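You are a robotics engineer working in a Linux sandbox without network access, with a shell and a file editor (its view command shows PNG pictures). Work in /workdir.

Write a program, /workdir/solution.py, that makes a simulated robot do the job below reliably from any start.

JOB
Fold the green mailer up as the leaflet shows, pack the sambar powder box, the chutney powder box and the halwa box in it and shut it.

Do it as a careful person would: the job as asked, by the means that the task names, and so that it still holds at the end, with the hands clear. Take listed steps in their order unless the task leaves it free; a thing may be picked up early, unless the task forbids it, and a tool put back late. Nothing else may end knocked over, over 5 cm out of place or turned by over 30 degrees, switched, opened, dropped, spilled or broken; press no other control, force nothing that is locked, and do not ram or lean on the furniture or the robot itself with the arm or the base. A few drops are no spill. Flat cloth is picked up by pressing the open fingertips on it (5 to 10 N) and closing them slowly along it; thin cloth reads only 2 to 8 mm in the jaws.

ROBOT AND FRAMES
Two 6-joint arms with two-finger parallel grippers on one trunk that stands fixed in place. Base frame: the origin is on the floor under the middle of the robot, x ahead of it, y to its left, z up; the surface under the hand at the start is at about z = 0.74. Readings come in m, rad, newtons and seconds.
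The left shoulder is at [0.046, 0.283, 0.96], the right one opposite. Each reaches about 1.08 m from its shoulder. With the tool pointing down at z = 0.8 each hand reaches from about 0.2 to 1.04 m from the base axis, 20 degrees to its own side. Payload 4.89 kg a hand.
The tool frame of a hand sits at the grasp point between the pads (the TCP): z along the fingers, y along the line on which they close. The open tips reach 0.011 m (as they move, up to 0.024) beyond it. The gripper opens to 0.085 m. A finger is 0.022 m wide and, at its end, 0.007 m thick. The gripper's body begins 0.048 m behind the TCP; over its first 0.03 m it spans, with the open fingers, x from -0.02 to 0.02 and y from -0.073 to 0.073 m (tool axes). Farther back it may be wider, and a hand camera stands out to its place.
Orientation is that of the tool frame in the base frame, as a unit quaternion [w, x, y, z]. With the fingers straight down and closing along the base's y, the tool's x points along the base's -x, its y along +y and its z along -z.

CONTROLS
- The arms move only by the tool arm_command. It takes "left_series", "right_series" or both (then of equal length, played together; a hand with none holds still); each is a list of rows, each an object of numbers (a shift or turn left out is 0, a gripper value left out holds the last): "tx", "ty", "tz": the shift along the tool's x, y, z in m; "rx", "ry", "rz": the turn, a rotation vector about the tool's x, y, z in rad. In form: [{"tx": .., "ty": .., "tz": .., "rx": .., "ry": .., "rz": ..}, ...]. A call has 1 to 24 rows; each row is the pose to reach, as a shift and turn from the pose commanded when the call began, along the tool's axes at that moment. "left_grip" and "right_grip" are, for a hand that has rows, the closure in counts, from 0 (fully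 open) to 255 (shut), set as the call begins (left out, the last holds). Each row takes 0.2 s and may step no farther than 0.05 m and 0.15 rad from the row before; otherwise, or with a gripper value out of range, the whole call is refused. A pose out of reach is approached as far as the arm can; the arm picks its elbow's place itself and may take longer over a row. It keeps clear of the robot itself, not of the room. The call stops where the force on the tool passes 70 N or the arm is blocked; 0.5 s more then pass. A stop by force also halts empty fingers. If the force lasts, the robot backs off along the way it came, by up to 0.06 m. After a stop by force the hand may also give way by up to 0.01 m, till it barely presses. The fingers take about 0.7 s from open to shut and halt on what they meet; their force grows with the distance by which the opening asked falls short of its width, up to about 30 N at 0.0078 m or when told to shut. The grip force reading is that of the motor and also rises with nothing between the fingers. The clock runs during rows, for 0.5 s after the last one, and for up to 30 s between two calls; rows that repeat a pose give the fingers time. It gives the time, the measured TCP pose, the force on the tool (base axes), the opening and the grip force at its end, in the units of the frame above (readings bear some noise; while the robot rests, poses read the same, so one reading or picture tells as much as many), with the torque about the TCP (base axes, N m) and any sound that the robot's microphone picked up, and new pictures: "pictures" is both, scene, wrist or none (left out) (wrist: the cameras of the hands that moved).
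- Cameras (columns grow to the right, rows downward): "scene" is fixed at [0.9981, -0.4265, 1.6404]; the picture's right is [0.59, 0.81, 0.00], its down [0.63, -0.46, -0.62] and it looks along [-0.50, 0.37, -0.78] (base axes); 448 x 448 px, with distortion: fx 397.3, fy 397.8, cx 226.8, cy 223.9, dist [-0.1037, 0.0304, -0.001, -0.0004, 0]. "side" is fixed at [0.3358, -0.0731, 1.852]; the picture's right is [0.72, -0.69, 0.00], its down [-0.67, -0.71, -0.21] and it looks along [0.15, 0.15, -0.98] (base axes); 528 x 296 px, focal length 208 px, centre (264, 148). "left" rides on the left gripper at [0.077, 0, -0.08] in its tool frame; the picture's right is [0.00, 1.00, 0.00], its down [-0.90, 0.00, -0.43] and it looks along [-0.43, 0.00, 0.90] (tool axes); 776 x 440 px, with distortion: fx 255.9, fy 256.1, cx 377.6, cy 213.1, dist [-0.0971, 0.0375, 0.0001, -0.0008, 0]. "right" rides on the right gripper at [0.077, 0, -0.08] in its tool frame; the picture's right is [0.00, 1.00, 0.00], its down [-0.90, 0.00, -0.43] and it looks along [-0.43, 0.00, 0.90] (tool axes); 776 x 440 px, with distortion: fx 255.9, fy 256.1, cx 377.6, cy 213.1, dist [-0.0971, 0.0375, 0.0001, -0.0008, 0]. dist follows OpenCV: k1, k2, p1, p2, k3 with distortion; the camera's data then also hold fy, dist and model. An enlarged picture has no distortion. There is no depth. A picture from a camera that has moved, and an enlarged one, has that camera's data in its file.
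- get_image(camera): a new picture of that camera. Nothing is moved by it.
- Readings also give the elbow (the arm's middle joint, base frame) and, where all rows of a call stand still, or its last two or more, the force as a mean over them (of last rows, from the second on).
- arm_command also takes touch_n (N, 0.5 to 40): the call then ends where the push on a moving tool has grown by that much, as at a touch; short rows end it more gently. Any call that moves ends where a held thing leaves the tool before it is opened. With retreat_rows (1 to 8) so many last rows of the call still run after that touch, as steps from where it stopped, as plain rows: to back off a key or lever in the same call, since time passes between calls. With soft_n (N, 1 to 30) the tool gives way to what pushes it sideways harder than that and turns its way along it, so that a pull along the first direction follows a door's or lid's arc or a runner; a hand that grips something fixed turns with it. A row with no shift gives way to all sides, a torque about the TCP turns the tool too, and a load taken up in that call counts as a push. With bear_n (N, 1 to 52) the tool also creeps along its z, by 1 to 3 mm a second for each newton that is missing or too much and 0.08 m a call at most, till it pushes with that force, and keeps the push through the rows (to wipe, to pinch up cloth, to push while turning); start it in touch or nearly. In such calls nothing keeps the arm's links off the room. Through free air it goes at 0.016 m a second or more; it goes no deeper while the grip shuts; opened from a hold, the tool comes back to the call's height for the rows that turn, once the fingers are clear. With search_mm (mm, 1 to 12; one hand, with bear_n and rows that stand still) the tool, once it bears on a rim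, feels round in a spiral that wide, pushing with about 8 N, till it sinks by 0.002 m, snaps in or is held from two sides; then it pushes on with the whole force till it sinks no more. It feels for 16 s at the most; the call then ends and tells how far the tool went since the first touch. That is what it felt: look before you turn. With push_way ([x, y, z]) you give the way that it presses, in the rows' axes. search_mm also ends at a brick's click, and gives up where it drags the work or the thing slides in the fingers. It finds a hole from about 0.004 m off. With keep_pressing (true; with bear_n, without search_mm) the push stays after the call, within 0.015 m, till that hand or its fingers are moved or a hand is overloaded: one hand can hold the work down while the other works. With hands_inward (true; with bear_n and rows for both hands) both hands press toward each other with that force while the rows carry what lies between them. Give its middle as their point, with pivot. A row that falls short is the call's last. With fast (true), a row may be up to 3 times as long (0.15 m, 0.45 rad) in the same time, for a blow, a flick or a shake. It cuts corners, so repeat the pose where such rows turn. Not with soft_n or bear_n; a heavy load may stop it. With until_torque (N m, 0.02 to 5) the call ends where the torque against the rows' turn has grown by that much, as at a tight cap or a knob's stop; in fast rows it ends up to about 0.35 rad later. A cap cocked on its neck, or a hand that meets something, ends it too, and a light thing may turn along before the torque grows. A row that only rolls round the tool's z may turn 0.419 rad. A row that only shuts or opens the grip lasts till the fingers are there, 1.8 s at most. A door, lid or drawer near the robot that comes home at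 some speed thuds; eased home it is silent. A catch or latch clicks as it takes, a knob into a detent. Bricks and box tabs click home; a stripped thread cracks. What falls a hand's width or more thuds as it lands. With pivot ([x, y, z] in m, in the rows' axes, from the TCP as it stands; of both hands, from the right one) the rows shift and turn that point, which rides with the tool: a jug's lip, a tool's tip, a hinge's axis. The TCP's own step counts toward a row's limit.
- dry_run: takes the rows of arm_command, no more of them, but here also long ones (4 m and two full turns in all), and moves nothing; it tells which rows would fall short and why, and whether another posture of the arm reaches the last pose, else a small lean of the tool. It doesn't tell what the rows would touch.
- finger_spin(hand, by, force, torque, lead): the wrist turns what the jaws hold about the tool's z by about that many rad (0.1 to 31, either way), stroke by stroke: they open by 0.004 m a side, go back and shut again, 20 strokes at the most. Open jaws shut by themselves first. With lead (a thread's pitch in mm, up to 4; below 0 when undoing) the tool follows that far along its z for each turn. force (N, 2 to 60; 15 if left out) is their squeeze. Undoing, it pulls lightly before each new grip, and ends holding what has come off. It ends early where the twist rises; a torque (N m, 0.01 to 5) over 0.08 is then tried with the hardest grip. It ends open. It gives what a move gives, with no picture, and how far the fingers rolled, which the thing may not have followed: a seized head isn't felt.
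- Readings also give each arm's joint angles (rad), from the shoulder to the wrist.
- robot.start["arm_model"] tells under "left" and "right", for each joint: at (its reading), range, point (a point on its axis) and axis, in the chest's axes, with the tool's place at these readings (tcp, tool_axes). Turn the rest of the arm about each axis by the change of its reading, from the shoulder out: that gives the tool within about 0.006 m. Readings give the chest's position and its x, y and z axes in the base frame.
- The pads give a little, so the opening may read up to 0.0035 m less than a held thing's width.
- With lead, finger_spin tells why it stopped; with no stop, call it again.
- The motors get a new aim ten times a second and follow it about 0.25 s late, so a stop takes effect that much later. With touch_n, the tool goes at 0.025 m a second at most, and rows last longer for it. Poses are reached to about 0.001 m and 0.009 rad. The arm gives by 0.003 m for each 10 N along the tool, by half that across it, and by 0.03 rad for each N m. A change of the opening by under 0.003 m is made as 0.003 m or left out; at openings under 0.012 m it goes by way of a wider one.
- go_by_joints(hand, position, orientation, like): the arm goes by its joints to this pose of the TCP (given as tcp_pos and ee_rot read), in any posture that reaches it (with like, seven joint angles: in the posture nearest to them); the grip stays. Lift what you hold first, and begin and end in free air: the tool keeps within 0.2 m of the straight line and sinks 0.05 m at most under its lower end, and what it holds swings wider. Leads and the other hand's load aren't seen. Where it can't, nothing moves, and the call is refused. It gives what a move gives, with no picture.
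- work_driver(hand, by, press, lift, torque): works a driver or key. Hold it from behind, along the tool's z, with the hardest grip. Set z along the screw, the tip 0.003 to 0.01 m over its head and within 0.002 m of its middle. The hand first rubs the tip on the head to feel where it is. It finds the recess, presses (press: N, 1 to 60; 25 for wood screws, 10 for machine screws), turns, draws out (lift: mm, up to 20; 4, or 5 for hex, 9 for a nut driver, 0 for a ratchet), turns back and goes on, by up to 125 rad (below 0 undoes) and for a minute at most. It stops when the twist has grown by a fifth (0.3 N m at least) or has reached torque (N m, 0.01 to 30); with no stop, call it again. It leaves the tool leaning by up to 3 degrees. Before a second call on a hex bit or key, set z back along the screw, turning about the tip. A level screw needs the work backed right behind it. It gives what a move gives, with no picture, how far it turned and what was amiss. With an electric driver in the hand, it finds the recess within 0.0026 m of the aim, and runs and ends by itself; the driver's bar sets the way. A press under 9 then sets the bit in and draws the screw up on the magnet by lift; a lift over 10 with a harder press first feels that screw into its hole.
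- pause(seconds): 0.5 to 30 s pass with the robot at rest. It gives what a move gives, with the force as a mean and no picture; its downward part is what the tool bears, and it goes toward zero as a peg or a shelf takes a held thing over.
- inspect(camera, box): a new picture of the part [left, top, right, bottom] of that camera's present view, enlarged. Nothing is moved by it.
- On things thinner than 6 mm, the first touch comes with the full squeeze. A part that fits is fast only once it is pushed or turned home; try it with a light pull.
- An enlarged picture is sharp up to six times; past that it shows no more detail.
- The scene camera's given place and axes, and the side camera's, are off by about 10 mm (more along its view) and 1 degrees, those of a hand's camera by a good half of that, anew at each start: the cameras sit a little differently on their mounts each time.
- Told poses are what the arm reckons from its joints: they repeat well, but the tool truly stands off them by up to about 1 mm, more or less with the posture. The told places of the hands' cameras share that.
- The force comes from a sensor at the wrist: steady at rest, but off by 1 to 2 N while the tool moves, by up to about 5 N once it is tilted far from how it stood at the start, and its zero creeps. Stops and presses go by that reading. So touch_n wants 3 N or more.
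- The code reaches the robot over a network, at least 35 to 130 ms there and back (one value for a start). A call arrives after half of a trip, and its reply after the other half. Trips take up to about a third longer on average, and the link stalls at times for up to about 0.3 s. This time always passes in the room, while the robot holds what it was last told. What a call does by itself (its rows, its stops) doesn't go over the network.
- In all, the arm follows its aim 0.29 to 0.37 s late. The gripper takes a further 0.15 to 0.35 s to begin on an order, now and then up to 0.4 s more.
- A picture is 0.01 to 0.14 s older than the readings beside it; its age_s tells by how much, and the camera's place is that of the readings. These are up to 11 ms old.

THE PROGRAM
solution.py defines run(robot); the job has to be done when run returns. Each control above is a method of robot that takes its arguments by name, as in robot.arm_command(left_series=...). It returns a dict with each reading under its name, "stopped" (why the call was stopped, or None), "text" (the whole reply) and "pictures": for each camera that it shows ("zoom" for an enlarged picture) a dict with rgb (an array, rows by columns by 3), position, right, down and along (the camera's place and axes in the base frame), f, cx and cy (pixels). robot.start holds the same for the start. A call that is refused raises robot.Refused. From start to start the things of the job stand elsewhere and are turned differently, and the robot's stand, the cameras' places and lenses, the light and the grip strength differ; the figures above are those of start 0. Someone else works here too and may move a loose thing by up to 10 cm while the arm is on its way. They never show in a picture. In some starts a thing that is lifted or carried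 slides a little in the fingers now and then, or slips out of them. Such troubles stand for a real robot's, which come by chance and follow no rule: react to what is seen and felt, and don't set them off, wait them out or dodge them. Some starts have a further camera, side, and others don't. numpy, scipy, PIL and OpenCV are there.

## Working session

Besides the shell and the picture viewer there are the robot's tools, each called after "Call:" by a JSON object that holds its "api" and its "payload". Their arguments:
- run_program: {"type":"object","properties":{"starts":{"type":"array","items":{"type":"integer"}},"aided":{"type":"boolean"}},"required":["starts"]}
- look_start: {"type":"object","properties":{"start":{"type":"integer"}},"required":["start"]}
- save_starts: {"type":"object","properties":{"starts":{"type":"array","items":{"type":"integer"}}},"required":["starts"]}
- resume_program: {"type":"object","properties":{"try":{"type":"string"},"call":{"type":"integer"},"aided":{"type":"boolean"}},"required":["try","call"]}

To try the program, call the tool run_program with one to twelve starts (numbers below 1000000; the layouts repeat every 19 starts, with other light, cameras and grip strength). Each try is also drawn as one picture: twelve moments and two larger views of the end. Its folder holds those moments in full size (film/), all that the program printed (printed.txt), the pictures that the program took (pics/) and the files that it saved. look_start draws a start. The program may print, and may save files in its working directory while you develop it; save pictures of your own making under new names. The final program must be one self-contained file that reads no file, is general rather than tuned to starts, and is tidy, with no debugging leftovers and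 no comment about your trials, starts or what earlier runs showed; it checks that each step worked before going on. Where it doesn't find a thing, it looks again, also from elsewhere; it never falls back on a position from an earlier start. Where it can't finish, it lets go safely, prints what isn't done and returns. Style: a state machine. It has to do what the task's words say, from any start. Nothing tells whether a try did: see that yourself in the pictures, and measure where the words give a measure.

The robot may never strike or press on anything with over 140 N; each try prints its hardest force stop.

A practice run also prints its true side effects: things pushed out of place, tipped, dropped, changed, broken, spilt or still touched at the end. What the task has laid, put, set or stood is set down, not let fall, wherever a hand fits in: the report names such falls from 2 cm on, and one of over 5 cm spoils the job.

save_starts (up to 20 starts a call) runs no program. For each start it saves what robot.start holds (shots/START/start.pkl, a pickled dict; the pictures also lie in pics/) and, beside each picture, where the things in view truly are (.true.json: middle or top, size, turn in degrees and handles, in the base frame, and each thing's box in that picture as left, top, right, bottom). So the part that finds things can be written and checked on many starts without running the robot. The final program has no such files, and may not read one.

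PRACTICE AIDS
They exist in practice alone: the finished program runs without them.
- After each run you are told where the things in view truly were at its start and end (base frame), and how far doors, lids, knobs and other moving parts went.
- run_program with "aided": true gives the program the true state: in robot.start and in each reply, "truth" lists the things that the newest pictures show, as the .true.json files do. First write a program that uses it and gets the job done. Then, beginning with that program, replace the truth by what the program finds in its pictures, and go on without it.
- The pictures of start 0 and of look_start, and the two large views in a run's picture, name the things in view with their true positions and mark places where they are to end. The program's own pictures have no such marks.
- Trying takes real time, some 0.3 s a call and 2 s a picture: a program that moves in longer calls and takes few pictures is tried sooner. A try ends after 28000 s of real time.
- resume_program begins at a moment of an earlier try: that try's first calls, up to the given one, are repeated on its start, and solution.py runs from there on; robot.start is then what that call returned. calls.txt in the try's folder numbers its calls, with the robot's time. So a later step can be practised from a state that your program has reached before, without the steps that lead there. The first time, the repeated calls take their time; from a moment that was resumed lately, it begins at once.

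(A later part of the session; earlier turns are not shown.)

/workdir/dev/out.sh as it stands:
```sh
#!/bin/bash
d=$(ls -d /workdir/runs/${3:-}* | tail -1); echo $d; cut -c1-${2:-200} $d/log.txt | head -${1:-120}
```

```bash
cd /workdir && cat src/60_packing.py src/70_closing.py src/80_job.py
```

```text
# ---------------------------------------------------------------- packing

TRAY_LEAN = 15.0                        # degrees by which a hand in the tray leans away from the open lid
TRAY_AXES = attitude(-90, TRAY_LEAN, -90)
BOX_Y, CROSSING_Y = 3.5, -6.0           # mm; where the boxes lie, and where they pass the open lid
GRIP_HEIGHT = 10.0                      # mm from a held box's bottom to the fingertips


def facing(hand, box):
    """Of a box's two frames, the one that the wrist reaches more easily."""
    return Frame(box.x, box.y, wrap(2 * box.yaw, 2 * (ROLL_MIDDLE[hand] - 90)) / 2)


def gripping(frame, name, z, lean=TRAY_LEAN):
    """The pose of a hand that holds a box across its width, z above the table."""
    return frame.pose((0, 0, GRIP_HEIGHT + z), attitude(-90, lean, -90), tip(BOXES[name][1]))


class Packing(Folding):
    """The moves with the boxes."""

    def hand_for(self, name):
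        return "left" if self.boxes[name].y > self.frame.y else "right"

    def lean_for(self, hand, name):
        """The lean with which a hand reaches a box without folding the arm too far."""
        box = facing(hand, self.boxes[name])
        room = {lean: min(arm_span(hand, gripping(box, name, 0, lean)), 0.175) for lean in (TRAY_LEAN, 0.0, -12.0, 24.0, -24.0)}
        return max(room, key=room.get)

    def see_box(self, hand, name, near, z=0.0):
        """Where a box is, if it is close to where it is expected (z: of its bottom); else None."""
        view = self.views(hand)[0]
        fits = [fit_box(view, name, near, BOX_HEIGHT + z, 15.0, 18.0, size) for size in span(0.93, 1.05, 0.02)]
        box, contrast = max(fits, key=lambda fit: fit[1])
        self.note(f"{name} seen {near.from_base(box.origin)[:2]} {box.yaw - near.yaw:.1f} contrast {contrast:.2f}")
        return box if contrast > CLEAR else None

    def find_box(self, name):
        """Look for a box from above its last known place, then all over the table."""
        self.astray.add(name)
        last = [(self.boxes[name].x, self.boxes[name].y)] if name in self.boxes else []
        for x, y in last + [(0.5, 0.4), (0.5, -0.4), (0.75, 0.35), (0.75, -0.35), (0.4, 0.1), (0.7, -0.1)]:
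            hand = "left" if y > 0 else "right"
            pose = looking_at(np.array([x, y, TABLE_Z]), -SIDES[hand] * 150.0, 68.0, 0.42)
            self.locate(search_boxes(self.views_from({hand: pose}, 290.0), BOXES), [name])
            self.follow(hand, [self.station(hand)])
            if name not in self.astray:
                return
        raise Trouble(f"the {name} box is nowhere to be seen")

    def locate(self, found, names):
        for name in found.keys() & names:
            self.boxes[name] = found[name]
            self.astray.discard(name)

    def in_tray(self):
        """name: place along the tray, for the boxes that were last known to be in it."""
        places = {name: self.frame.from_base(box.origin) for name, box in self.boxes.items()}
        return {name: x for name, (x, y, _) in places.items() if abs(x) < HALF_LENGTH and abs(y) < HALF_WIDTH}

    def see_tray(self):
        """Look into the tray for the boxes that may be there."""
        names = self.astray | self.in_tray().keys()
        if names:
            views = self.views_from({"right": looking_at(self.frame.origin, self.frame.yaw - 90.0, 76.0, 0.41)}, 290.0)
            guesses = [self.frame.moved(x, 0.0) for x in (-50, 0, 50)]
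            heights = CARD + BOX_HEIGHT * np.array([1.0, 1.5, 2.0])
            self.locate(search_boxes(views, names, guesses, heights, 27.0), names)
            self.follow("right", [self.station("right")])
            self.note(f"tray {[(name, self.frame.from_base(self.boxes[name].origin)[:2], round(wrap(2 * (self.boxes[name].yaw - self.frame.yaw)) / 2)) for name in names]} {self.astray}")

    def pick(self, hand, name):
        """Take a box across its width; tells whether it is in the fingers."""
        width, lean = BOXES[name][1], self.lean_for(hand, name)
        box = facing(hand, self.boxes[name])
        self.follow(hand, self.over(hand, gripping(box, name, 45, lean), 110.0 if abs(box.y) > 0.3 else 280.0), width + 26)
        box = self.see_box(hand, name, box)
        if box:
            self.follow(hand, [gripping(box, name, 22, lean)])
            touched = self.arms.go(hand, [gripping(box, name, 0, lean)], touch_n=5.0)
            seen = self.see_box(hand, name, box)
            if seen and not touched and seen.is_near(box, 9.0, 6.0):
                self.follow(hand, [gripping(seen, name, 0, lean)] * 3, width - 7)
                self.note(f"gripped {self.arms.gap(hand):.1f} lean {lean}")
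                if abs(self.arms.gap(hand) - width) < 3.0:
                    self.boxes[name] = seen
                    self.arms.carrying[hand] = name, lean
                    return True
                self.arms.grip(hand, width + 20)
        self.shift(hand, 60 * UP)
        self.astray.add(name)
        return False

    def holding(self, hand, frame, z):
        name, lean = self.arms.carrying[hand]
        return gripping(frame, name, z, lean)

    def holds_box(self, hand):
        return abs(self.arms.gap(hand) - BOXES[self.arms.carrying[hand][0]][1]) < 4.0

    def carry(self, hand, poses):
        if self.arms.go(hand, poses) or not self.holds_box(hand):
            raise Trouble(f"the {self.arms.carrying[hand][0]} box is no longer held")

    def set_down(self, hand, frame, height=10.0, lowest=-5.0, opening=16.0):
        """Lower the held box from a height till it stands or can go no lower, and open the fingers."""
        self.carry(hand, [self.holding(hand, frame, height)])
        self.arms.go(hand, [self.holding(hand, frame, lowest)], touch_n=4.0)
        name, lean = self.arms.carrying.pop(hand)
        self.note(f"down {self.where(hand, tip(BOXES[name][1]))}")
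        self.arms.grip(hand, BOXES[name][1] + opening)
        self.follow(hand, [gripping(frame, name, height + 14, lean)])
        self.boxes[name] = frame
        self.astray.add(name)

    def set_aside(self, name):
        """Move a box to a free spot beside the working room, from which it is easily taken."""
        hand, others = self.hand_for(name), [box for key, box in self.boxes.items() if key != name]
        spot = self.table.parking(self.boxes[name], others, self.frame)
        if self.pick(hand, name):
            start = self.boxes[name]
            self.carry(hand, [self.holding(hand, frame, 26) for frame in [start] + start.way_to(spot)[1::2] + [spot]])
            self.set_down(hand, spot)

    def put(self, hand, name, x):
        """Carry the held box past the open lid and lay it in the tray."""
        def at(x, y, z):
            return gripping(self.frame.moved(x, y), name, z)

        beside = SIDES[hand] * 200.0
        self.carry(hand, [gripping(self.boxes[name], name, 30), at(1.4 * beside, CROSSING_Y, 30), at(beside, CROSSING_Y, 30)])
        held = self.see_box(hand, name, self.frame.moved(beside, CROSSING_Y), 30)
        if held is None:
            raise Trouble(f"the {name} box does not sit right in the fingers")
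        off = self.frame.from_base(held.origin)[1] - CROSSING_Y
        self.carry(hand, [at(0.9 * beside, CROSSING_Y - off, 78), at(x, CROSSING_Y - off, 78), at(x, BOX_Y - off, 50)])
        between_two = len(self.in_tray()) == 2      # the fingers then stay above the neighbours
        self.set_down(hand, self.frame.moved(x, BOX_Y - off), 30.0, CARD + (12.0 if between_two else -5.0), 5.0)
        self.follow(hand, [at(x, -25, 90)])

    def fetch(self, name, x):
        """Take a box to a place in the tray, or first see to it that it can be taken."""
        hand = self.hand_for(name)
        if self.boxes[name].is_near(self.frame, 190.0, 360.0):
            self.pinch(other(hand), self.frame.moved(-SIDES[hand] * 60.0, 0.0))
            self.unpinch(other(hand))
        elif self.lean_for(hand, name) != TRAY_LEAN:
            self.set_aside(name)
        elif self.pick(hand, name):
            self.put(hand, name, x)

    def put_back(self, hand):
        """Take a box that is still in the fingers back to where it was picked up."""
        start, (place, axes) = self.boxes[self.arms.carrying[hand][0]], self.arms.pose(hand)
        if abs(place[1]) < 0.29 and self.locked:
            beside = self.holding(hand, self.frame.moved(SIDES[hand] * 280, CROSSING_Y), 78)
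            self.carry(hand, [(np.r_[place[:2], beside[0][2]], axes), beside])
        self.carry(hand, [self.holding(hand, start, 30)])
        self.set_down(hand, start)

    def spread(self, hand, x):
        """Go down between the boxes at x, and clear the middle of the tray with the backs of the fingers."""
        def at(x, y, z, gap):
            return self.pose((x, y, z), TRAY_AXES, tip(gap))

        self.follow(hand, [at(x, -25, 95, 0), at(x, BOX_Y, 40, 0), at(x, BOX_Y, 30, 0)], 0.0)
        self.follow(hand, [at(x, BOX_Y, 17, 0), at(0, BOX_Y, 17, 0)], touch_n=14.0)
        for gap in (18, 37):
            self.follow(hand, [at(0, BOX_Y, 17, gap)], gap)
        self.follow(hand, [at(0, BOX_Y, 17, 37)], 29.0)
        self.follow(hand, [at(0, BOX_Y, 35, 29), at(0, -25, 95, 29)])

    def gather(self, hand, side):
        """Slide the box at one end away from the wall, with the fingertips on its top."""
        def at(x, y, z):
            return self.pose((side * x, y, z), TRAY_AXES, tip(0, PAD_HALF_WIDTH))

        self.follow(hand, [at(30, -25, 95), at(54, BOX_Y, 55)], 0.0)
        self.follow(hand, [at(58, BOX_Y, 50)])
        self.touch_down(hand, 32.0)
        level = self.where(hand, tip(0, PAD_HALF_WIDTH))[2] - 1.5
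        self.arms.loaded[hand] = True
        self.follow(hand, [at(x, BOX_Y, level) for x in (58, 54, 50, 46, 43, 43)])
        self.arms.loaded[hand] = False
        self.follow(hand, [at(43, BOX_Y, 55), at(20, -25, 95)])
# ---------------------------------------------------------------- closing

STRADDLE_GAP = 46.0


class Closing(Packing):
    """The moves that shut the mailer."""

    def bend_tuck(self, hand, last=110.0):
        """Press on the end of the tuck flap from above, and take it round its crease."""
        axes = attitude(-90)

        def on(angle, sunk):
            late = np.interp(angle, (60, 100), (0, 1))
            return self.pose(self.spot("tuck", 0, END_Y - 7 * late, tuck=angle) - sunk * UP, axes, tip(0, -8 * late))

        first = self.angle("tuck")
        self.expect({"tuck": 63.0})
        self.follow(hand, self.over(hand, on(first, -25), 290.0) + [on(first, -8), on(first, 0), on(first, 3)], 0.0)
        self.arms.loaded[hand] = True
        self.note("on the tuck")
        self.follow(hand, [on(angle, np.interp(angle, (30, 80), (4, 1))) for angle in span(first, last, 6)])
        self.arms.rest(DWELL)
        self.note("tuck over")
        self.arms.loaded[hand] = False
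        self.follow(hand, [on(angle, 0) for angle in span(last - 10, 60, 10)] + [on(55, -50)])

    def fold_wing(self, hand, last):
        side, name = SIDES[hand], f"{hand} wing"
        axes = self.sideways(hand, 58, -10)

        def behind(angle):
            point, panel = on_panel({**self.angles, name: angle}, name, side * (WING_X + 40), 174.0)
            overshoot = np.interp(angle, (0, 60, 100, 150), (0, 4, 0, 10))
            return self.pose(point + overshoot * panel[:, 2], axes, leading_corner(axes, panel[:, 2]))

        def drawn_back(pose, by):
            return pose[0] - by * pose[1][:, 2], pose[1]

        poses = [behind(angle) for angle in span(-40, last, 10)]
        self.expect({name: 95.0})
        self.follow(hand, self.over(hand, drawn_back(poses[0], 0.08), 150.0) + poses, 0.0)
        self.arms.rest(DWELL)
        self.note("wing over")
        self.follow(hand, [behind(angle) for angle in span(140, 80, 20)] + [drawn_back(behind(80), 0.12)])

    def straddle(self, lid, tuck, camera, forward=0.0):
        """The pose with one fingertip on the lid and the other on the tuck flap."""
        angles = {**self.angles, "lid": lid - self.angles["back"], "tuck": tuck}
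        front = on_panel(angles, "tuck", 0.0, TUCK_Y + 38)[0]
        corner, panel = on_panel(angles, "lid", 0.0, TUCK_Y)
        along, across = (front - corner) @ panel[:, 1], (front - corner) @ panel[:, 2]
        rear = corner + (along - np.sqrt(STRADDLE_GAP ** 2 - across ** 2)) * panel[:, 1]
        line = unit(front - rear)
        axes = turn("x", np.degrees(np.arctan2(-line[2], -line[1]))) @ attitude(camera)
        return self.pose((front + rear) / 2 + forward * panel[:, 1], axes, tip(STRADDLE_GAP))

    def lower_lid(self, hand):
        """Bring the lid down with the tuck flap held in, so that the flap enters behind the front wall."""
        camera = 90 - 90 * SIDES[hand]
        slope, tuck = self.slope(), self.angle("tuck")
        held_in = max(135.0, slope + 3)

        def through(*keys):
            return [self.straddle(lid, bend, camera, forward) for one, two in zip(keys, keys[1:])
                    for lid, bend, forward in np.linspace(one, two, 1 + int(np.ceil(np.abs(np.subtract(two, one)).max() / 4)))[1:]]

        first = self.straddle(slope, tuck - 8, camera)
        self.follow(hand, self.over(hand, (first[0] - 0.05 * first[1][:, 2], first[1]), 280.0) + [first], STRADDLE_GAP)
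        self.arms.loaded[hand] = True
        self.note("astride")
        self.expect({"lid": 170.0 - self.angle("back"), "tuck": 98.0})
        self.follow(hand, through((slope, tuck - 8, 0), (0.6 * slope + 0.4 * held_in, 92, 0), (held_in, 114, 0), (148, 114, 0)))
        self.note("held in")
        self.follow(hand, through((148, 114, 0), (153, 114, 0), (158, 108, 0), (158, 106, 15), (171, 104, 15)), touch_n=16.0)
        self.note("lowered")
        self.arms.loaded[hand] = False
        self.follow(hand, [self.straddle(angle, 104, camera, 15) for angle in span(166, 146, 7)])
        self.shift(hand, 50 * UP)

    def press_lid(self, hand, force):
        """Press on the lid's front edge; tells whether it went right down."""
        def at(z):
            return self.pose((0, -38, z), attitude(-90))

        self.follow(hand, self.over(hand, at(105), 170.0) + [at(95)], 0.0)
        self.expect({"lid": 181.0 - self.angle("back"), "tuck": 89.0})
        self.arms.go(hand, [at(HEIGHT - 1.5)], touch_n=force)
        self.arms.rest(DWELL)
        level = self.where(hand, tip())[2]
        self.note(f"pressed to {level:.1f}")
        self.follow(hand, [at(level + 12), at(130)])
        return level < HEIGHT + 4
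# ---------------------------------------------------------------- the job

# state: (what it does, how often it may be entered)
STATES = {
    "survey": ("finding the mailer and the boxes", 3),
    "clear": ("setting the boxes aside", 12),
    "align": ("turning the blank to face the robot", 14),
    "front": ("folding the front wall", 7),
    "back": ("folding the back wall", 10),
    "ears": ("folding the ears", 9),
    "sides": ("rolling the side walls", 8),
    "pack": ("packing the boxes", 18),
    "wings": ("folding the lid's wings", 8),
    "shut": ("shutting the lid", 10),
}
SURVEY_STANDS = (((0.40, 0.30), 180.0, 78.0), ((0.60, 0.06), 90.0, 55.0), ((0.68, 0.22), 180.0, 52.0))


class Job(Closing):
    """The state machine. After each move the mailer is measured; a state then acts again or names the next."""

    def __init__(self, arms):
        super().__init__(arms)
        self.tries = Counter()
        self.pressed_home = False

    def run(self, state="survey"):
        order, moved = list(STATES), False
        while self.tries[state] < STATES[state][1]:
            self.tries[state] += 1
            try:
                if moved and self.table:
                    self.look(*HANDS)
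                moved = not getattr(self, state)()
            except (Trouble, self.arms.robot.Refused) as trouble:
                print(f"While {STATES[state][0]}: {trouble}")
                self.recover()
                moved = True
            if not moved and state == order[-1]:
                print("The mailer is folded, packed and shut.")
                return
            if not moved:
                state = order[order.index(state) + 1]
        print("Not done:", ", ".join(STATES[name][0] for name in order[order.index(state):]))

    def recover(self):
        """Put down what is carried, and get both hands clear of the work."""
        self.note("recover")
        try:
            for hand in filter(self.holds_box, list(self.arms.carrying)):
                self.put_back(hand)
        except Trouble as trouble:
            print(f"While putting a box back: {trouble}")
        self.astray.update(name for name, _ in self.arms.carrying.values())
        self.arms.carrying.clear()
        with suppress(Trouble):
            self.draw_back()

    def survey(self):
        """Calibrate the hand cameras on the blank, and map the table."""
        views, nearer = [], 0.04 * (self.tries["survey"] - 1)
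        for (x, y), bearing, elevation in SURVEY_STANDS:
            views += self.views_from({hand: looking_at(np.array([x + nearer, -side * y, TABLE_Z]), -side * bearing, elevation, 0.46)
                                      for hand, side in SIDES.items()}, 300.0)
        blank, share = fit_shape(views, search_blank(views), mounts=list(self.mounts.values()))
        if share < 0.8:
            return False
        self.frame = blank.frame
        self.boxes = search_boxes(views, BOXES)
        for name in BOXES.keys() - self.boxes.keys():
            self.find_box(name)
        self.table = Table(views, self.frame, self.boxes.values())
        self.note(f"surveyed {share:.2f} near {self.table.near:.3f} far {self.table.far[88:152].min():.3f} turning {self.table.turning_x():.3f}")
        return True

    def clear(self):
        for name in sorted(self.astray):
            self.find_box(name)
        crowding = [name for name, box in self.boxes.items() if abs(box.y) < WORKING_HALF_WIDTH]
        if crowding:
            self.set_aside(max(crowding, key=lambda name: abs(self.boxes[name].y)))
        return not crowding

    def align(self):
        goal = self.table.place(0.52, 0.16, 0.315)
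        if self.frame.is_near(goal, 16.0, 5.0):
            return True
        self.slide_blank(goal)
        return False

    def front(self):
        if self.angle("front") > 76:
            return True
        self.raise_front()
        return False

    def back(self):
        goal = self.table.place(0.47, 0.085, 0.345)
        if self.angle("back") > 76:
            return True
        if not self.frame.is_near(goal, 12.0, 4.0):
            self.pinch("left", goal)
            self.unpinch("left")
        elif self.angle("tuck") < 12:
            self.raise_tuck()
        else:
            self.raise_back()
        return False

    def take_hold(self, hand):
        """Have the other hand hold the mailer at the working place; gives its grip."""
        grip = self.pinch(other(hand), self.table.place(0.47, 0.085, 0.25))
        self.confirm(hand)
        return grip

    def ears(self):
        for hand in ("right", "left"):
            walls = [wall for wall in ("back", "front") if self.angle(f"{hand} {wall} ear") < 78]
            if walls:
                self.take_hold(hand)
                for wall in walls:
                    self.fold_ear(hand, wall)
                self.unpinch(other(hand))
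                return False
        return True

    def sides(self):
        for hand in ("right", "left"):
            if f"{hand} inner" not in self.locked:
                grip = self.take_hold(hand)
                if self.angle("back") < 86:
                    self.square_back(hand)
                    self.note("squared")
                self.raise_flap(hand, grip)
                self.roll_flap(hand)
                self.unpinch(other(hand))
                return False
        return True

    def pack(self):
        self.see_tray()
        for name in sorted(self.astray):
            self.find_box(name)
        inside = self.in_tray()
        places, missing = sorted(inside.values()), [name for name in BOXES if name not in inside]
        if not missing:
            farthest = max(places, key=abs)
            if abs(farthest) < 63 or self.tries["gather"] == 4:
                return True
            self.tries["gather"] += 1
            self.gather("right", np.sign(farthest))
        elif len(places) == 1 and abs(places[0]) < 33:
            self.spread("right", places[0] - np.copysign(44.0, places[0]))
        elif len(places) == 2 and min(-places[0], places[1]) < 52.5 and places[1] - places[0] > 66:
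            self.spread("right", np.mean(places))
        else:
            self.fetch(missing[0], 0.0 if len(places) == 2 else np.copysign(38.0, -sum(places, 1.0)))
        return False

    def wings(self):
        for hand in ("right", "left"):
            if self.angle(f"{hand} wing") < 89:
                self.take_hold(hand)
                self.fold_wing(hand, 157.0 + 3.0 * self.tries[f"{hand} wing"])
                self.tries[f"{hand} wing"] += 1
                self.unpinch(other(hand))
                return False
        return True

    def shut(self):
        if self.slope() > 174 and self.pressed_home:
            return True
        if self.slope() > 160:
            self.pressed_home = self.press_lid("left", min(16.0 + 8.0 * self.tries["press"], 40.0))
            self.tries["press"] += 1
        elif self.angle("tuck") < 48:
            self.bend_tuck("left")
        else:
            self.follow("right", [self.station("right", (100.0, 40.0, 0.45))])
            self.lower_lid("left")
        return False


def run(robot):
    Job(Arms(robot)).run()
```

```bash
cd /workdir && cat dev/harness.py dev/sum.py dev/smoke.py dev/build.py dev/ed.py
```

```text
import glob, pickle, time, json, os
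for _f in sorted(glob.glob('/workdir/src/*.py')): exec(compile(open(_f).read(),_f,'exec'))
np.set_printoptions(precision=1,suppress=True,linewidth=220)
TN={'front wall':'front','back wall':'back','lid':'lid','tuck flap':'tuck'}
TC={'front':(0,-91.8),'back':(0,92),'lid':(0,182.3),'tuck':(0,269.1)}
for _s,_k in SIDES.items():
    for a,b,c in (('front ear','front ear',(132,-90.8)),('back ear','back ear',(132,90.7)),('lid wing','wing',(120.5,183.3)),('outer wall','outer',(140,0)),('wall top','top',(174.9,0)),('inner wall','inner',(209.2,0))):
        TN[f'{_s} {a}']=f'{_s} {b}'; TC[f'{_s} {b}']=(_k*c[0],c[1])
def short(n): return ''.join(w[0] for w in n.split()).upper() if ' ' in n else n
class Spy:
    """counts calls, keeps the truth"""
    def __init__(s,robot,n0=0):
        s.r=robot; s.last={}; s.fresh={}; s.start=robot.start; s.Refused=robot.Refused; s.n=n0; s.T={}; s.ALL={}; s.ang={}; s.take(robot.start); s.t0=time.time(); s.quiet=True; s.terse=n0>=110
    def take(s,r):
        s.last={**s.last,**r}
        if r.get('truth'):
            s.T={t['name']:t for t in r['truth']}
            s.ALL.update(s.T)
            s.fresh={TN[t['name'][13:]]:t['now'] for t in r['truth'] if 'now' in t}
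            s.ang.update(s.fresh)
    def __getattr__(s,k):
        f=getattr(s.r,k)
        def g(**kw):
            r=f(**kw); s.n+=1; s.take(r)
            if r.get('stopped') and 'touch_n' not in kw and not ('left the tool' in r['stopped'] and s.quiet): print('  !! call',s.n,r['stopped'][:260])
            for h in HANDS:
                q=r.get(h+'_joint angles')
                if q and h+'_series' in kw and (abs(q[6])>2.95 or q[3]<0.25 or q[3]>2.75 or q[4]<-1.05 or q[4]>4.65 or abs(q[5]-1.57)>1.3): print('  jj call',s.n,h,q)
            for l in r.get('text','').split('\n'):
                if 'short' in l or 'sound' in l or 'click' in l or 'thud' in l or 'heard' in l: print('  ~~ call',s.n,l[:200])
            return r
        return g
    def frame(s):
        m=s.T['green mailer']; A=[(0,0)]; B=[m['centre'][:2]]
        for n,t in s.T.items():
            if 'now' not in t: continue
            k=TN[n[13:]]; ch=[]; c=k
            while c!='base': ch.append(c); c=PANELS[c][0]
            if all(c in s.fresh for c in ch):
                A.append(on_panel(s.fresh,k,*TC[k],1.5)[0][:2]/1000); B.append(t['centre'][:2])
        A=np.array(A);B=np.array(B)
        if len(A)<3: return Frame(*m['centre'][:2],m['yaw'])
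        a=A-A.mean(0);b=B-B.mean(0)
        th=np.degrees(np.arctan2((a[:,0]*b[:,1]-a[:,1]*b[:,0]).sum(),(a*b).sum()))
        return Frame(*(B.mean(0)-turn('z',th)[:2,:2]@A.mean(0)),th)
    def log(s,tag='',fr=None,keys=None):
        if not s.T or 'green mailer' not in s.T: print(f'[{s.n}]',tag); return
        f=s.frame(); fr=fr or f; r=s.last
        F=' '.join(f"{h[0].upper()}{fr.axes.T@np.array(r[h+'_contact_force'])}" for h in HANDS if h+'_contact_force' in r)
        an=' '.join(f'{short(k)}={v:.0f}' for k,v in sorted(s.fresh.items()) if abs(v)>=1.6 and not (k.split()[-1] in ('outer','top','inner') and keys is None and s.terse) and not ('ear' in k and (86<v<92 or -11<v<0)) and (keys is None or any(q in k for q in keys)))
        m=s.T['green mailer']
        print(f'[{s.n}] {tag} | {F} | d{fr.from_base(f.origin)[:2]} {wrap(f.yaw-fr.yaw):.1f} t{m["tilt"]} | {an}')
def dev(robot,n0=0,state=None,cheat=False):
    R=Spy(robot,n0); R.terse=False
    if 'left_tcp_pos' not in R.start: R.start=R.pause(seconds=0.5)
    class Dev(Job):
        def note(s,t):
            R.terse=len(s.locked)>=10
            if s.frame is None: print(t)
            else: R.log(t,s.frame)
        def views(s,*hands):
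            s.arms.rest(); out=[]; fresh={}; T={}
            for h in hands:
                p=s.arms.picture(h); v=View(p,s.mounts[h]); v.hand=h; v.n=R.n; v.pic=p; out.append(v)
                fresh.update(getattr(R,'fresh',{})); T.update(R.T)
            R.fresh=fresh; R.T=T
            if len(hands)==1 and s.frame and len(s.locked)>=10: pickle.dump(dict(pics=[(v.hand,v.pic) for v in out],mounts=s.mounts,T=R.T,frame=vars(s.frame)),open(f'box{R.n:03d}.pkl','wb'))
            return out
        def dump(s,views,**k):
            pickle.dump(dict(pics=[(v.hand,v.pic) for v in views],mounts=s.mounts,T=R.T,ang=dict(R.ang),**k),open(f'look{R.n:03d}.pkl','wb'))
        def measure(s,views):
            before=(vars(s.frame),dict(s.angles),set(s.locked)); unsure=set(s.unsure); ok=super().measure(views)
            tf=R.frame() if 'green mailer' in R.T else None
            s.dump(views,before=before,unsure=unsure,tf=tf and vars(tf))
            o=' '.join(f"{short(k)}={v:.0f}"+(f"({R.fresh[k]:.0f})" if k in getattr(R,'fresh',{}) and abs(v-R.fresh[k])>1.5 else '' if k in getattr(R,'fresh',{}) else '?') for k,v in s.angles.items() if k not in s.locked)
            e=f'err{s.frame.from_base(tf.origin)[:2]} {wrap(tf.yaw-s.frame.yaw):.1f}' if tf else ''
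            print(f"[{R.n}] look{len(views)} {'' if ok else 'FAILED'} q{LAST[0]:.2f} {s.frame.x:.3f} {s.frame.y:.3f} {s.frame.yaw:.0f} {e} {o}")
            if cheat and tf: s.frame=tf; s.angles.update({k:v for k,v in R.fresh.items() if k in s.angles}); ok=True
            return ok
        def save(s,name):
            pickle.dump(dict(frame=s.frame and vars(s.frame),angles=s.angles,locked=s.locked,boxes={k:vars(b) for k,b in s.boxes.items()},table=s.table and vars(s.table),mounts=s.mounts,unsure=s.unsure,astray=s.astray,state=name),open(f'state{R.n:03d}.pkl','wb'))
        def load(s,path):
            d=pickle.load(open(path,'rb')); F=lambda v:Frame(v['x'],v['y'],v['yaw'])
            s.frame=F(d['frame']); s.angles=d['angles']; s.locked=d['locked']; s.boxes={k:F(b) for k,b in d['boxes'].items()}; s.mounts=d['mounts']; s.unsure=d.get('unsure',set()); s.astray=d.get('astray',set())
            s.table=Table.__new__(Table); vars(s.table).update(d['table']); return d['state']
        def see_tray(s):
            r=super().see_tray(); s.truth_boxes(); return r
        def truth_boxes(s):
            print('   ',*[f"{n} {s.frame.from_base(t['centre'])} {wrap(2*(t['yaw']+90-s.frame.yaw))/2:.0f} t{t.get('tilt')}" for n in BOXES for k,t in R.ALL.items() if k.startswith(n)])
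        def pic(s,box=(100,120,370,390),cam='scene'): R.inspect(camera=cam,box=list(box))
    def wrapstate(name):
        def f(s):
            print(f'== {name} at call {R.n}, {R.last.get("time",0):.0f} s'); s.save(name)
            if name in getattr(s,'stop',()): raise SystemExit
            return getattr(Job,name)(s)
        setattr(Dev,name,f)
    for n in STATES: wrapstate(n)
    class DevArms(Arms):
        def move(s,ways,*a,**k):
            r=super().move(ways,*a,**k)
            for h in ways:
                p,ax=s.pose(h); e=np.linalg.norm(p-s.aim[h][0])*1000; f=np.linalg.norm(s.force(h)); er=np.degrees(Rotation.from_matrix(ax.T@s.aim[h][1]).magnitude())
                if e>3+f/1.5 or er>2+f/8: print(f'  SHORT call {R.n} {h} {e:.0f} mm {er:.0f} deg',R.last[h+'_joint angles'])
            return r
    j=Dev(DevArms(R))
    if state: j.first=j.load(glob.glob(f'/workdir/runs/{state}*/state{n0:03d}.pkl')[0])
    return R,j
LAST=[0]
_fit=fit_shape
def fit_shape(*a,**k):
    r=_fit(*a,**k); LAST[0]=r[1]; return r
def guarded(f):
    def run(robot):
        import sys,traceback; out=sys.stdout; sys.stdout=open('log.txt','w',buffering=1)
        try: f(robot)
        except SystemExit: print('EXIT')
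        except Trouble as e:
            import traceback; print('TROUBLE',e,[f'{x.name}:{x.lineno}' for x in traceback.extract_tb(e.__traceback__)][2:])
        except Exception: print(traceback.format_exc()[-700:])
        sys.stdout.close(); sys.stdout=out
    return run
"""short account of the newest runs"""
import sys,glob,re,collections
pre=sys.argv[1] if sys.argv[1:] else sorted(glob.glob('/workdir/runs/*'))[-1].split('/')[-1][:3]
for d in sorted(glob.glob(f'/workdir/runs/{pre}*')):
    L=open(d+'/log.txt').read().splitlines(); c=collections.Counter(l.split()[1] for l in L if l.startswith('=='))
    print('#',d.split('/')[-1],' '.join(f'{k}{v}' for k,v in c.items()),'|',L[-1][:70])
    E=[];n=0
    for l in L:
        m=re.search(r'\[(\d+)\] look(\d) (FAILED)? q([\d.]+).*err\[\s*(\S+)\s+(\S+?)\s*\] (\S+)(.*)',l)
        if m:
            e=max(abs(float(m[5])),abs(float(m[6]))); E.append((int(m[2]),e,float(m[4])))
            bad=[x for x in re.findall(r'(\w+)=(-?\d+)\((-?\d+)\)',m[8]) if abs(int(x[1])-int(x[2]))>6]
            if m[3] or e>(3 if m[2]=='2' else 7) or bad: n+=1; n<7 and print('  ',l[:150])
        elif re.search(r'While|!!|SHORT|thud|Traceback|Error|TROUBLE',l): n+=1; n<12 and print('  ',l[:170])
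    if E: print('   q min',*[f'{min([q for k,e,q in E if k==v] or [0]):.2f}' for v in (2,1)],'presses',sum('pressed, gap' in l for l in L),re.findall(r'[LR][IT]=\d+',' '.join([l for l in L if 'rolled' in l][-1:])))
"""runs the final text on an ideal kinematic robot with stubbed seeing; catches slips of the pen and bad rows"""
import pickle,glob,sys,random
exec(open('/workdir/dev/build.py').read())
G={}; exec(compile(open('/workdir/dev/final.py').read(),'/workdir/dev/final.py','exec'),G); globals().update({k:v for k,v in G.items() if not k.startswith('__')})
st=pickle.load(open('/workdir/runs/038_start18/state051.pkl','rb')); look=pickle.load(open('/workdir/runs/043_start18/look138.pkl','rb'))
class Fake:
    class Refused(Exception): pass
    def __init__(s,p):
        s.start=pickle.load(open('/workdir/shots/18/start.pkl','rb')); s.r={k:v for k,v in s.start.items() if k!='pictures'}; s.n=0; s.t=0; s.p=p
    def arm_command(s,**k):
        s.n+=1; r=dict(s.r,stopped='touch' if 'touch_n' in k else None,text='')
        fn=[f.name for f in __import__('traceback').extract_stack()]
        if {'pick','spread','lower_lid'}&set(fn): r['stopped']=None
        if 'roll_flap' in fn and random.random()>s.p*12: r['text']='heard: click, click'
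        if random.random()<s.p: r['stopped']='force'
        for h in HANDS:
            rows=k.get(h+'_series')
            if not rows: continue
            assert 1<=len(rows)<=24; p0=np.zeros(3); R0=Rotation.identity()
            for x in rows:
                p=np.array([x['tx'],x['ty'],x['tz']]); R=Rotation.from_rotvec([x['rx'],x['ry'],x['rz']])
                assert np.linalg.norm(p-p0)<=0.05 and (R0.inv()*R).magnitude()<=0.15,(fn,p-p0); p0,R0=p,R
            w,*v=r[h+'_ee_rot']; A=Rotation.from_quat([*v,w]); r[h+'_tcp_pos']=list(r[h+'_tcp_pos']+A.apply(p0)); q=(A*R0).as_quat(); r[h+'_ee_rot']=[q[3],*q[:3]]
            if h+'_grip' in k: r[h+'_finger_gap']=0.0028 if 'pinch' in fn and k[h+'_grip']==255 else 0.085*(1-k[h+'_grip']/255)+(0.007 if 'pick' in fn else 0)
        s.t+=0.2*len(rows or k['left_series'])+0.5; s.r=r; return r
    def pause(s,seconds): s.n+=1; s.t+=seconds; return dict(s.r,text='',stopped=None)
    def get_image(s,camera): s.n+=1; return {'pictures':{camera:look['pics'][0][1]}}
def trial(p):
    inside={}; parked={}
    def Tab(*a): t=Table.__new__(Table); vars(t).update(st['table']); return t
    def boxes(views,names,guesses=None,*a):
        return dict(inside) if guesses else {**{n:Frame(0.5,y,20) for n,y in zip(BOXES,(0.2,-0.3,0.45)) if n in names},**parked,**inside}
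    G.update(fit_shape=lambda v,s,*a,**k:(s,0.9),search_blank=lambda v:Shape(Frame(0.6,-0.1,87),{}),search_angle=lambda v,s,n,b:Shape(s.frame,{**s.angles,n:s.angles[n]-(30 if random.random()<5*p else 0)}),search_place=lambda v,s:s,search_boxes=boxes,fit_box=lambda v,n,near,*a:(near,0.5),Table=Tab)
    class J(Job):
        def put(s,h,n,x,*a): super().put(h,n,x,*a); inside[n]=s.frame.moved(x,3)
        def set_aside(s,n): super().set_aside(n); parked[n]=s.boxes[n]
        def spread(s,*a):
            super().spread(*a); inside.update({n:s.frame.moved(np.sign(s.frame.from_base(b.origin)[0])*random.choice((55,66)),3) for n,b in inside.items()})
        def gather(s,*a):
            super().gather(*a); inside.update({n:s.frame.moved(s.frame.from_base(b.origin)[0]*0.85,3) for n,b in inside.items()})
    f=Fake(p); J(Arms(f)).run(); return f
f=trial(0); print(f.n,'calls',round(f.t),'s')
import io,contextlib
for k in range(int(sys.argv[1]) if sys.argv[1:] else 6):
    random.seed(k); o=io.StringIO()
    with contextlib.redirect_stdout(o): trial(0.02)
    print(o.getvalue().splitlines()[-1][:60],end=' | ')
"""src/*.py -> final.py, without the notes"""
import glob,re
text='\n\n'.join(open(f).read().rstrip('\n')+'\n' for f in sorted(glob.glob('/workdir/src/*.py')))
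text=text.replace('''
    def note(self, text):
        pass
''','')
text=re.sub(r'^ *self\.note\(.*\)\n','',text,flags=re.M)
assert 'note(' not in text
open('/workdir/dev/final.py','w').write(text); compile(text,'final','exec'); print(len(text.splitlines()),'lines; longest',max(map(len,text.splitlines())))
def sub(path,old,new):
    path='/workdir/'+path; s=open(path).read(); assert old in s,(path,old); open(path,'w').write(s.replace(old,new))
def between(path,a,b,new):
    path='/workdir/'+path; s=open(path).read(); i=s.index(a); k=s.index(b,i) if b else len(s); open(path,'w').write(s[:i]+new+s[k:])
```

Call:
{"api": "resume_program", "payload": {"try": "runs/048_start2", "call": 154, "aided": true}}

```text
start 2: the program ran to its end; ended at 631 s after 186 calls; force stops 1, the hardest at 70 N; side effects: none; picture: runs/049_start2/film.png
truly, at the start (base frame, m): green mailer middle [0.497, -0.027, 0.741], turned -2.0 degrees; sambar powder box middle [0.336, 0.333, 0.75], turned -56.0 degrees; green mailer inside top [0.497, -0.023, 0.743], turned -2.0 degrees; chutney powder box middle [0.631, 0.344, 0.75], turned -142.0 degrees; halwa box middle [0.428, -0.35, 0.75], turned 19.0 degrees; green mailer tuck flap middle [0.507, 0.243, 0.741], turned to -0.0 degrees (shut 90.0, open 0.0); green mailer lid middle [0.504, 0.156, 0.741], turned to -0.0 degrees (shut 90.0, open 0.0); green mailer right lid wing middle [0.624, 0.152, 0.741], turned to 0.0 degrees (shut 90.0, open 0.0); green mailer right front ear middle [0.626, -0.122, 0.741], turned to -0.0 degrees (shut 90.0, open 0.0); green mailer left lid wing middle [0.383, 0.161, 0.741], turned to 0.0 degrees (shut 90.0, open 0.0); green mailer back wall middle [0.5, 0.066, 0.741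], turned to -0.0 degrees (shut 90.0, open 0.0); green mailer right back ear middle [0.632, 0.059, 0.741], turned to 0.0 degrees (shut 90.0, open 0.0); green mailer front wall middle [0.494, -0.118, 0.741], turned to 0.0 degrees (shut 90.0, open 0.0); green mailer left back ear middle [0.369, 0.069, 0.741], turned to 0.0 degrees (shut 90.0, open 0.0); green mailer right outer wall middle [0.637, -0.031, 0.741], turned to -0.0 degrees (shut 90.0, open 0.0); green mailer right wall top middle [0.672, -0.033, 0.741], turned to 0.0 degrees (shut 90.0, open 0.0)
truly, at the end (base frame, m): green mailer middle [0.422, 0.0, 0.742], turned -90.0 degrees; sambar powder box middle [0.438, 0.405, 0.75], turned 0.0 degrees; green mailer inside top [0.426, 0.0, 0.743], turned -90.0 degrees; chutney powder box middle [0.63, 0.405, 0.75], turned 180.0 degrees; halwa box middle [0.445, -0.41, 0.75], turned 0.0 degrees; green mailer left front ear middle [0.353, 0.131, 0.771], turned to -10.0 degrees (shut 90.0, open 0.0); green mailer right lid wing middle [0.584, -0.12, 0.812], turned to 0.2 degrees (shut 90.0, open 0.0); green mailer left wall top middle [0.421, 0.174, 0.742], turned to 1.3 degrees (shut 90.0, open 0.0); green mailer left outer wall middle [0.421, 0.14, 0.741], turned to -0.0 degrees (shut 90.0, open 0.0); green mailer left inner wall middle [0.421, 0.209, 0.742], turned to 0.1 degrees (shut 90.0, open 0.0); green mailer left back ear middle [0.506, 0.132, 0.759], turned to 0.1 degrees (shut 90.0, open 0.0); green mailer right back ear middle [0.508, -0.132, 0.759], turned to 0.0 degrees (shut 90.0, open 0.0); green mailer right inner wall middle [0.424, -0.21, 0.742], turned to 0.1 degrees (shut 90.0, open 0.0); green mailer left lid wing middle [0.582, 0.121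, 0.812], turned to 0.3 degrees (shut 90.0, open 0.0); green mailer right wall top middle [0.423, -0.175, 0.742], turned to -0.2 degrees (shut 90.0, open 0.0); green mailer front wall middle [0.359, -0.001, 0.773], turned to 84.7 degrees (shut 90.0, open 0.0)
truly, parts that move: green mailer tuck flap turns from 90 (shut) to 0 (open) degrees: -0 at the start, -0 to 57.5 on the way, 22.9 at the end; green mailer lid turns from 90 (shut) to 0 (open) degrees: -0 at the start, -0.5 to 12.3 on the way, -0.4 at the end; green mailer right lid wing turns from 90 (shut) to 0 (open) degrees: 0 at the start, 0 to 0.3 on the way, 0.2 at the end; green mailer right front ear turns from 90 (shut) to 0 (open) degrees: -0 at the start, -24.5 to -0 on the way, -10 at the end; green mailer left lid wing turns from 90 (shut) to 0 (open) degrees: 0 at the start, 0 to 0.4 on the way, 0.3 at the end; green mailer back wall turns from 90 (shut) to 0 (open) degrees: -0 at the start, -0.1 to 103.2 on the way, 34.8 at the end; green mailer right back ear turns from 90 (shut) to 0 (open) degrees: 0 at the start, 0 to 0.1 on the way, 0 at the end; green mailer front wall turns from 90 (shut) to 0 (open) degrees: 0 at the start, 0 to 145.3 on the way, 84.7 at the end
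```

```bash
cd /workdir && bash dev/out.sh 60 220; sed -n '/== back/,/== ears/p' runs/048_start2/log.txt | cut -c1-200 | tail -22
```

```text
/workdir/runs/049_start2
== back at call 154, 252 s
[161] look1  q0.94 0.414 0.000 -91 err[0.4 1.3] 0.1 front=84 tuck=23? LFE=-9(-10) RFE=-10
[163] swung | L[ 0.6 -1.9 31.4] R[ 0.  -0.4  1.7] | d[0.5 0.7] 0.3 t0 | back=100 front=85 lid=12 tuck=33
  !! call 165 stopped in row 5 (right hand): the force on the tool passed its limit at 70 N (the readings are from after the stop); the commanded pose is now the measured one
While folding the back wall: a move was stopped (stopped in row 5 (right hand): the force on the tool passed its limit at 70 N (the readings are from after the stop); the commanded pose is now the measured one)
[165] recover | L[-2.  -1.   4.2] R[0.7 1.3 2.7] | d[ 0.7 -0.7] -0.1 t0 | back=103 front=85 lid=3 tuck=25
[174] look2  q0.92 0.296 -0.016 -91 err[ 0.1 -0.7] 0.2 back=51(50) lid=1(3) front=84? tuck=28(25) LFE=30(-10) RFE=30(-10)
== back at call 174, 288 s
[177] pinched 2.9 | L[-0.2 -0.9  0.8] R[ 0.1  0.9 -0.1] | d[-0.2  1.3] 0.3 t1 | back=49 front=89 lid=3
[184] look2  q0.77 0.420 0.001 -90 err[0.5 0.3] 0.4 back=49? lid=2? front=84 tuck=29(25) LFE=30(-10) RFE=30(-10)
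== back at call 184, 309 s
[191] look1  q0.71 0.420 0.001 -90 err[0.1 1.4] 0.2 back=48 lid=3 front=80(85) tuck=30(25) LFE=30(-10) RFE=30(-10)
[193] swung | L[-1.4 -1.7 31.7] R[-0.1 -0.9  0.3] | d[0.8 0.8] 0.4 t0 | back=42 front=85 lid=3 tuck=26
[196] overbent | L[-1.2 -2.  31.8] R[ 0.2 -0.6  0.3] | d[0.8 0.8] 0.4 t0 | back=42 front=85 lid=3
[204] look2  q0.82 0.420 0.001 -90 err[0.  0.6] 0.4 back=38? lid=-3? front=76(85) tuck=25? LFE=30(-10) RFE=29(-10) LBE=-7? RBE=-7?
== back at call 204, 352 s
[211] look1  q0.87 0.420 0.001 -90 err[0.2 1.5] 0.1 back=37 lid=-3(0) front=73(85) tuck=26? LFE=29(-10) RFE=29(-10) LBE=-3(0) RBE=-7?
[213] swung | L[-2.1 -1.9 30.1] R[-0.2 -0.4  0.2] | d[0.3 0.8] 0.3 t0 | back=36 front=85 tuck=23
[216] overbent | L[-1.5 -1.4 30. ] R[ 0.1 -0.2  0.6] | d[0.4 0.9] 0.3 t0 | back=36 front=85
[224] look2  q0.83 0.421 0.001 -90 err[0.  0.4] 0.4 back=37? lid=-1? front=68(85) tuck=22? LFE=29(-10) RFE=30(-10) LBE=-6? RBE=-7?
== back at call 224, 391 s
[231] look1  q0.90 0.420 0.001 -90 err[0.2 1.4] 0.1 back=36 lid=-2(0) front=68(85) tuck=23? LFE=29(-10) RFE=30(-10) LBE=-3(0) RBE=-7?
[233] swung | L[ 1.6 -1.2 29.5] R[-0.5 -0.7  0.5] | d[0.3 0.5] 0.3 t0 | back=36 front=85 tuck=26
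[236] overbent | L[ 1.4 -1.2 29.8] R[ 0.3 -0.8  0. ] | d[0.3 0.7] 0.4 t0 | back=36 front=85
[244] look2  q0.83 0.421 0.001 -90 err[0.  0.3] 0.4 back=36? lid=-1? front=68(85) tuck=21? LFE=30(-10) RFE=29(-10) LBE=-7? RBE=-7?
== back at call 244, 432 s
[251] look1  q0.89 0.420 0.001 -90 err[0.5 1.6] 0.2 back=36 lid=-1 front=68(85) tuck=22? LFE=30(-10) RFE=29(-10) LBE=-3(0) RBE=-7?
[253] swung | L[-1.5 -2.4 29.6] R[-0.5 -0.7  1. ] | d[0.6 0.9] 0.5 t0 | back=35 front=85 tuck=26
[256] overbent | L[-1.2 -2.4 29.9] R[ 0.1 -0.4  0.1] | d[0.7 1. ] 0.5 t0 | back=35 front=85
[264] look2  q0.85 0.421 0.000 -90 err[0.4 0.5] 0.4 back=36? lid=-1? front=67(85) tuck=20? LFE=31(-10) RFE=30(-10) LBE=-7(0) RBE=-7?
== back at call 264, 472 s
[271] look1  q0.88 0.421 0.000 -90 err[0.6 1.4] 0.1 back=35 lid=-1 front=68(85) tuck=21? LFE=31(-10) RFE=30(-10) LBE=-4(0) RBE=-7?
[273] swung | L[-1.4 -0.9 32.4] R[-0.6 -0.1  0.6] | d[0.6 0.7] 0.3 t0 | back=35 front=85 tuck=26
[276] overbent | L[-1.1 -1.2 32.9] R[-0.1 -0.8  0.5] | d[0.7 0.7] 0.3 t0 | back=35 front=85
[284] look2  q0.82 0.421 0.000 -90 err[0.1 0.4] 0.4 back=36? lid=-1? front=68(85) tuck=19? LFE=31(-10) RFE=30(-10) LBE=-7(0) RBE=-7?
== back at call 284, 512 s
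[291] look1  q0.87 0.420 0.000 -90 err[0.3 1.6] 0.1 back=35 lid=-1 front=68(85) tuck=20? LFE=31(-10) RFE=30(-10) LBE=-3(0) RBE=-7?
[293] swung | L[-2.2 -1.9 33. ] R[-0.5 -0.7  0.1] | d[0.3 0.4] 0.3 t0 | back=35 front=85 tuck=26
[296] overbent | L[-2.1 -2.1 32.8] R[-0.2 -0.3  0.5] | d[0.3 0.5] 0.3 t0 | back=35 front=85
[304] look2  q0.84 0.421 0.000 -90 err[0.1 0.6] 0.3 back=34? lid=2? front=67(85) tuck=19? LFE=31(-10) RFE=29(-10) LBE=-6(0) RBE=-6?
== back at call 304, 552 s
[311] look1  q0.88 0.421 0.000 -90 err[0.5 1.4] 0.0 back=34 lid=1 front=68(85) tuck=20? LFE=32(-10) RFE=29(-10) LBE=-3(0) RBE=-6?
[313] swung | L[-1.5 -0.7 32.8] R[-0.2 -0.8  0.2] | d[0.3 0.6] 0.3 t0 | back=35 front=85 tuck=26
[316] overbent | L[-1.  -1.  32.5] R[ 0.1 -0.7  0.1] | d[0.3 0.6] 0.3 t0 | back=35 front=85
[324] look2  q0.77 0.421 0.000 -90 err[0.5 0.3] 0.4 back=34? lid=2? front=67(85) tuck=19? LFE=31(-10) RFE=29(-10) LBE=-6(0) RBE=-7?
== back at call 324, 594 s
[331] look1  q0.88 0.421 0.000 -90 err[0.5 1.4] 0.1 back=34 lid=1 front=68(85) tuck=20? LFE=32(-10) RFE=29(-10) LBE=-2(0) RBE=-7?
[333] swung | L[ 0.9 -1.9 32.2] R[-0.9 -0.8  0.4] | d[0.7 0.6] 0.4 t0 | back=35 front=85 tuck=26
[336] overbent | L[ 0.9 -1.9 32.3] R[ 0.1 -0.6  0.6] | d[0.8 0.6] 0.4 t0 | back=35 front=85
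Not done: folding the back wall, folding the ears, rolling the side walls, packing the boxes, folding the lid's wings, shutting the lid
== back at call 127, 206 s
[130] pinched 2.9 | L[-0.4 -0.8  0.4] R[ 0.2  0.4 -0.3] | d[0.3 1.5] 0.0 t0 | front=90
[137] look2  q0.79 0.416 -0.000 -90 err[0.4 0.8] 0.3 front=91(85)
== back at call 137, 219 s
[144] look1  q0.79 0.415 -0.001 -90 err[0.2 1.7] 0.2 front=132(85)
[147] edge found -0.2 felt 18.0 lead 4.5 level 0.5 | L[-1.  -5.  34.4] R[ 1.6 18.  -0.2] | d[-0.4 -0.1] -0.0 t0 | front=85 tuck=2
[148] prised | L[-1.3 -4.6 33.6] R[1.6 7.1 3.9] | d[-0.5 -0.2] -0.1 t0 | front=85 tuck=58
[154] look2  q0.78 0.415 0.001 -91 err[0.3 0.6] 0.3 front=92(85) tuck=23?
== back at call 154, 251 s
[161] look1  q0.77 0.414 0.000 -91 err[0.4 1.3] 0.1 front=92(85) tuck=22?
[163] swung | L[ 1.  -1.2 31.5] R[-0.6  0.4  0.9] | d[0.5 0.7] 0.3 t0 | back=100 front=85 lid=12 tuck=33
[166] overbent | L[ 0.1 -2.  32.3] R[0.  6.4 6.6] | d[ 0.6 -0.4] -0.1 t0 | back=147 front=85 LBE=-25 lid=2 RBE=-25 tuck=25
[174] look2  q0.72 0.414 0.000 -91 err[0.3 0.4] 0.3 back=83? lid=5(3) front=132(85) tuck=25
== back at call 174, 292 s
== ears at call 174, 292 s
```

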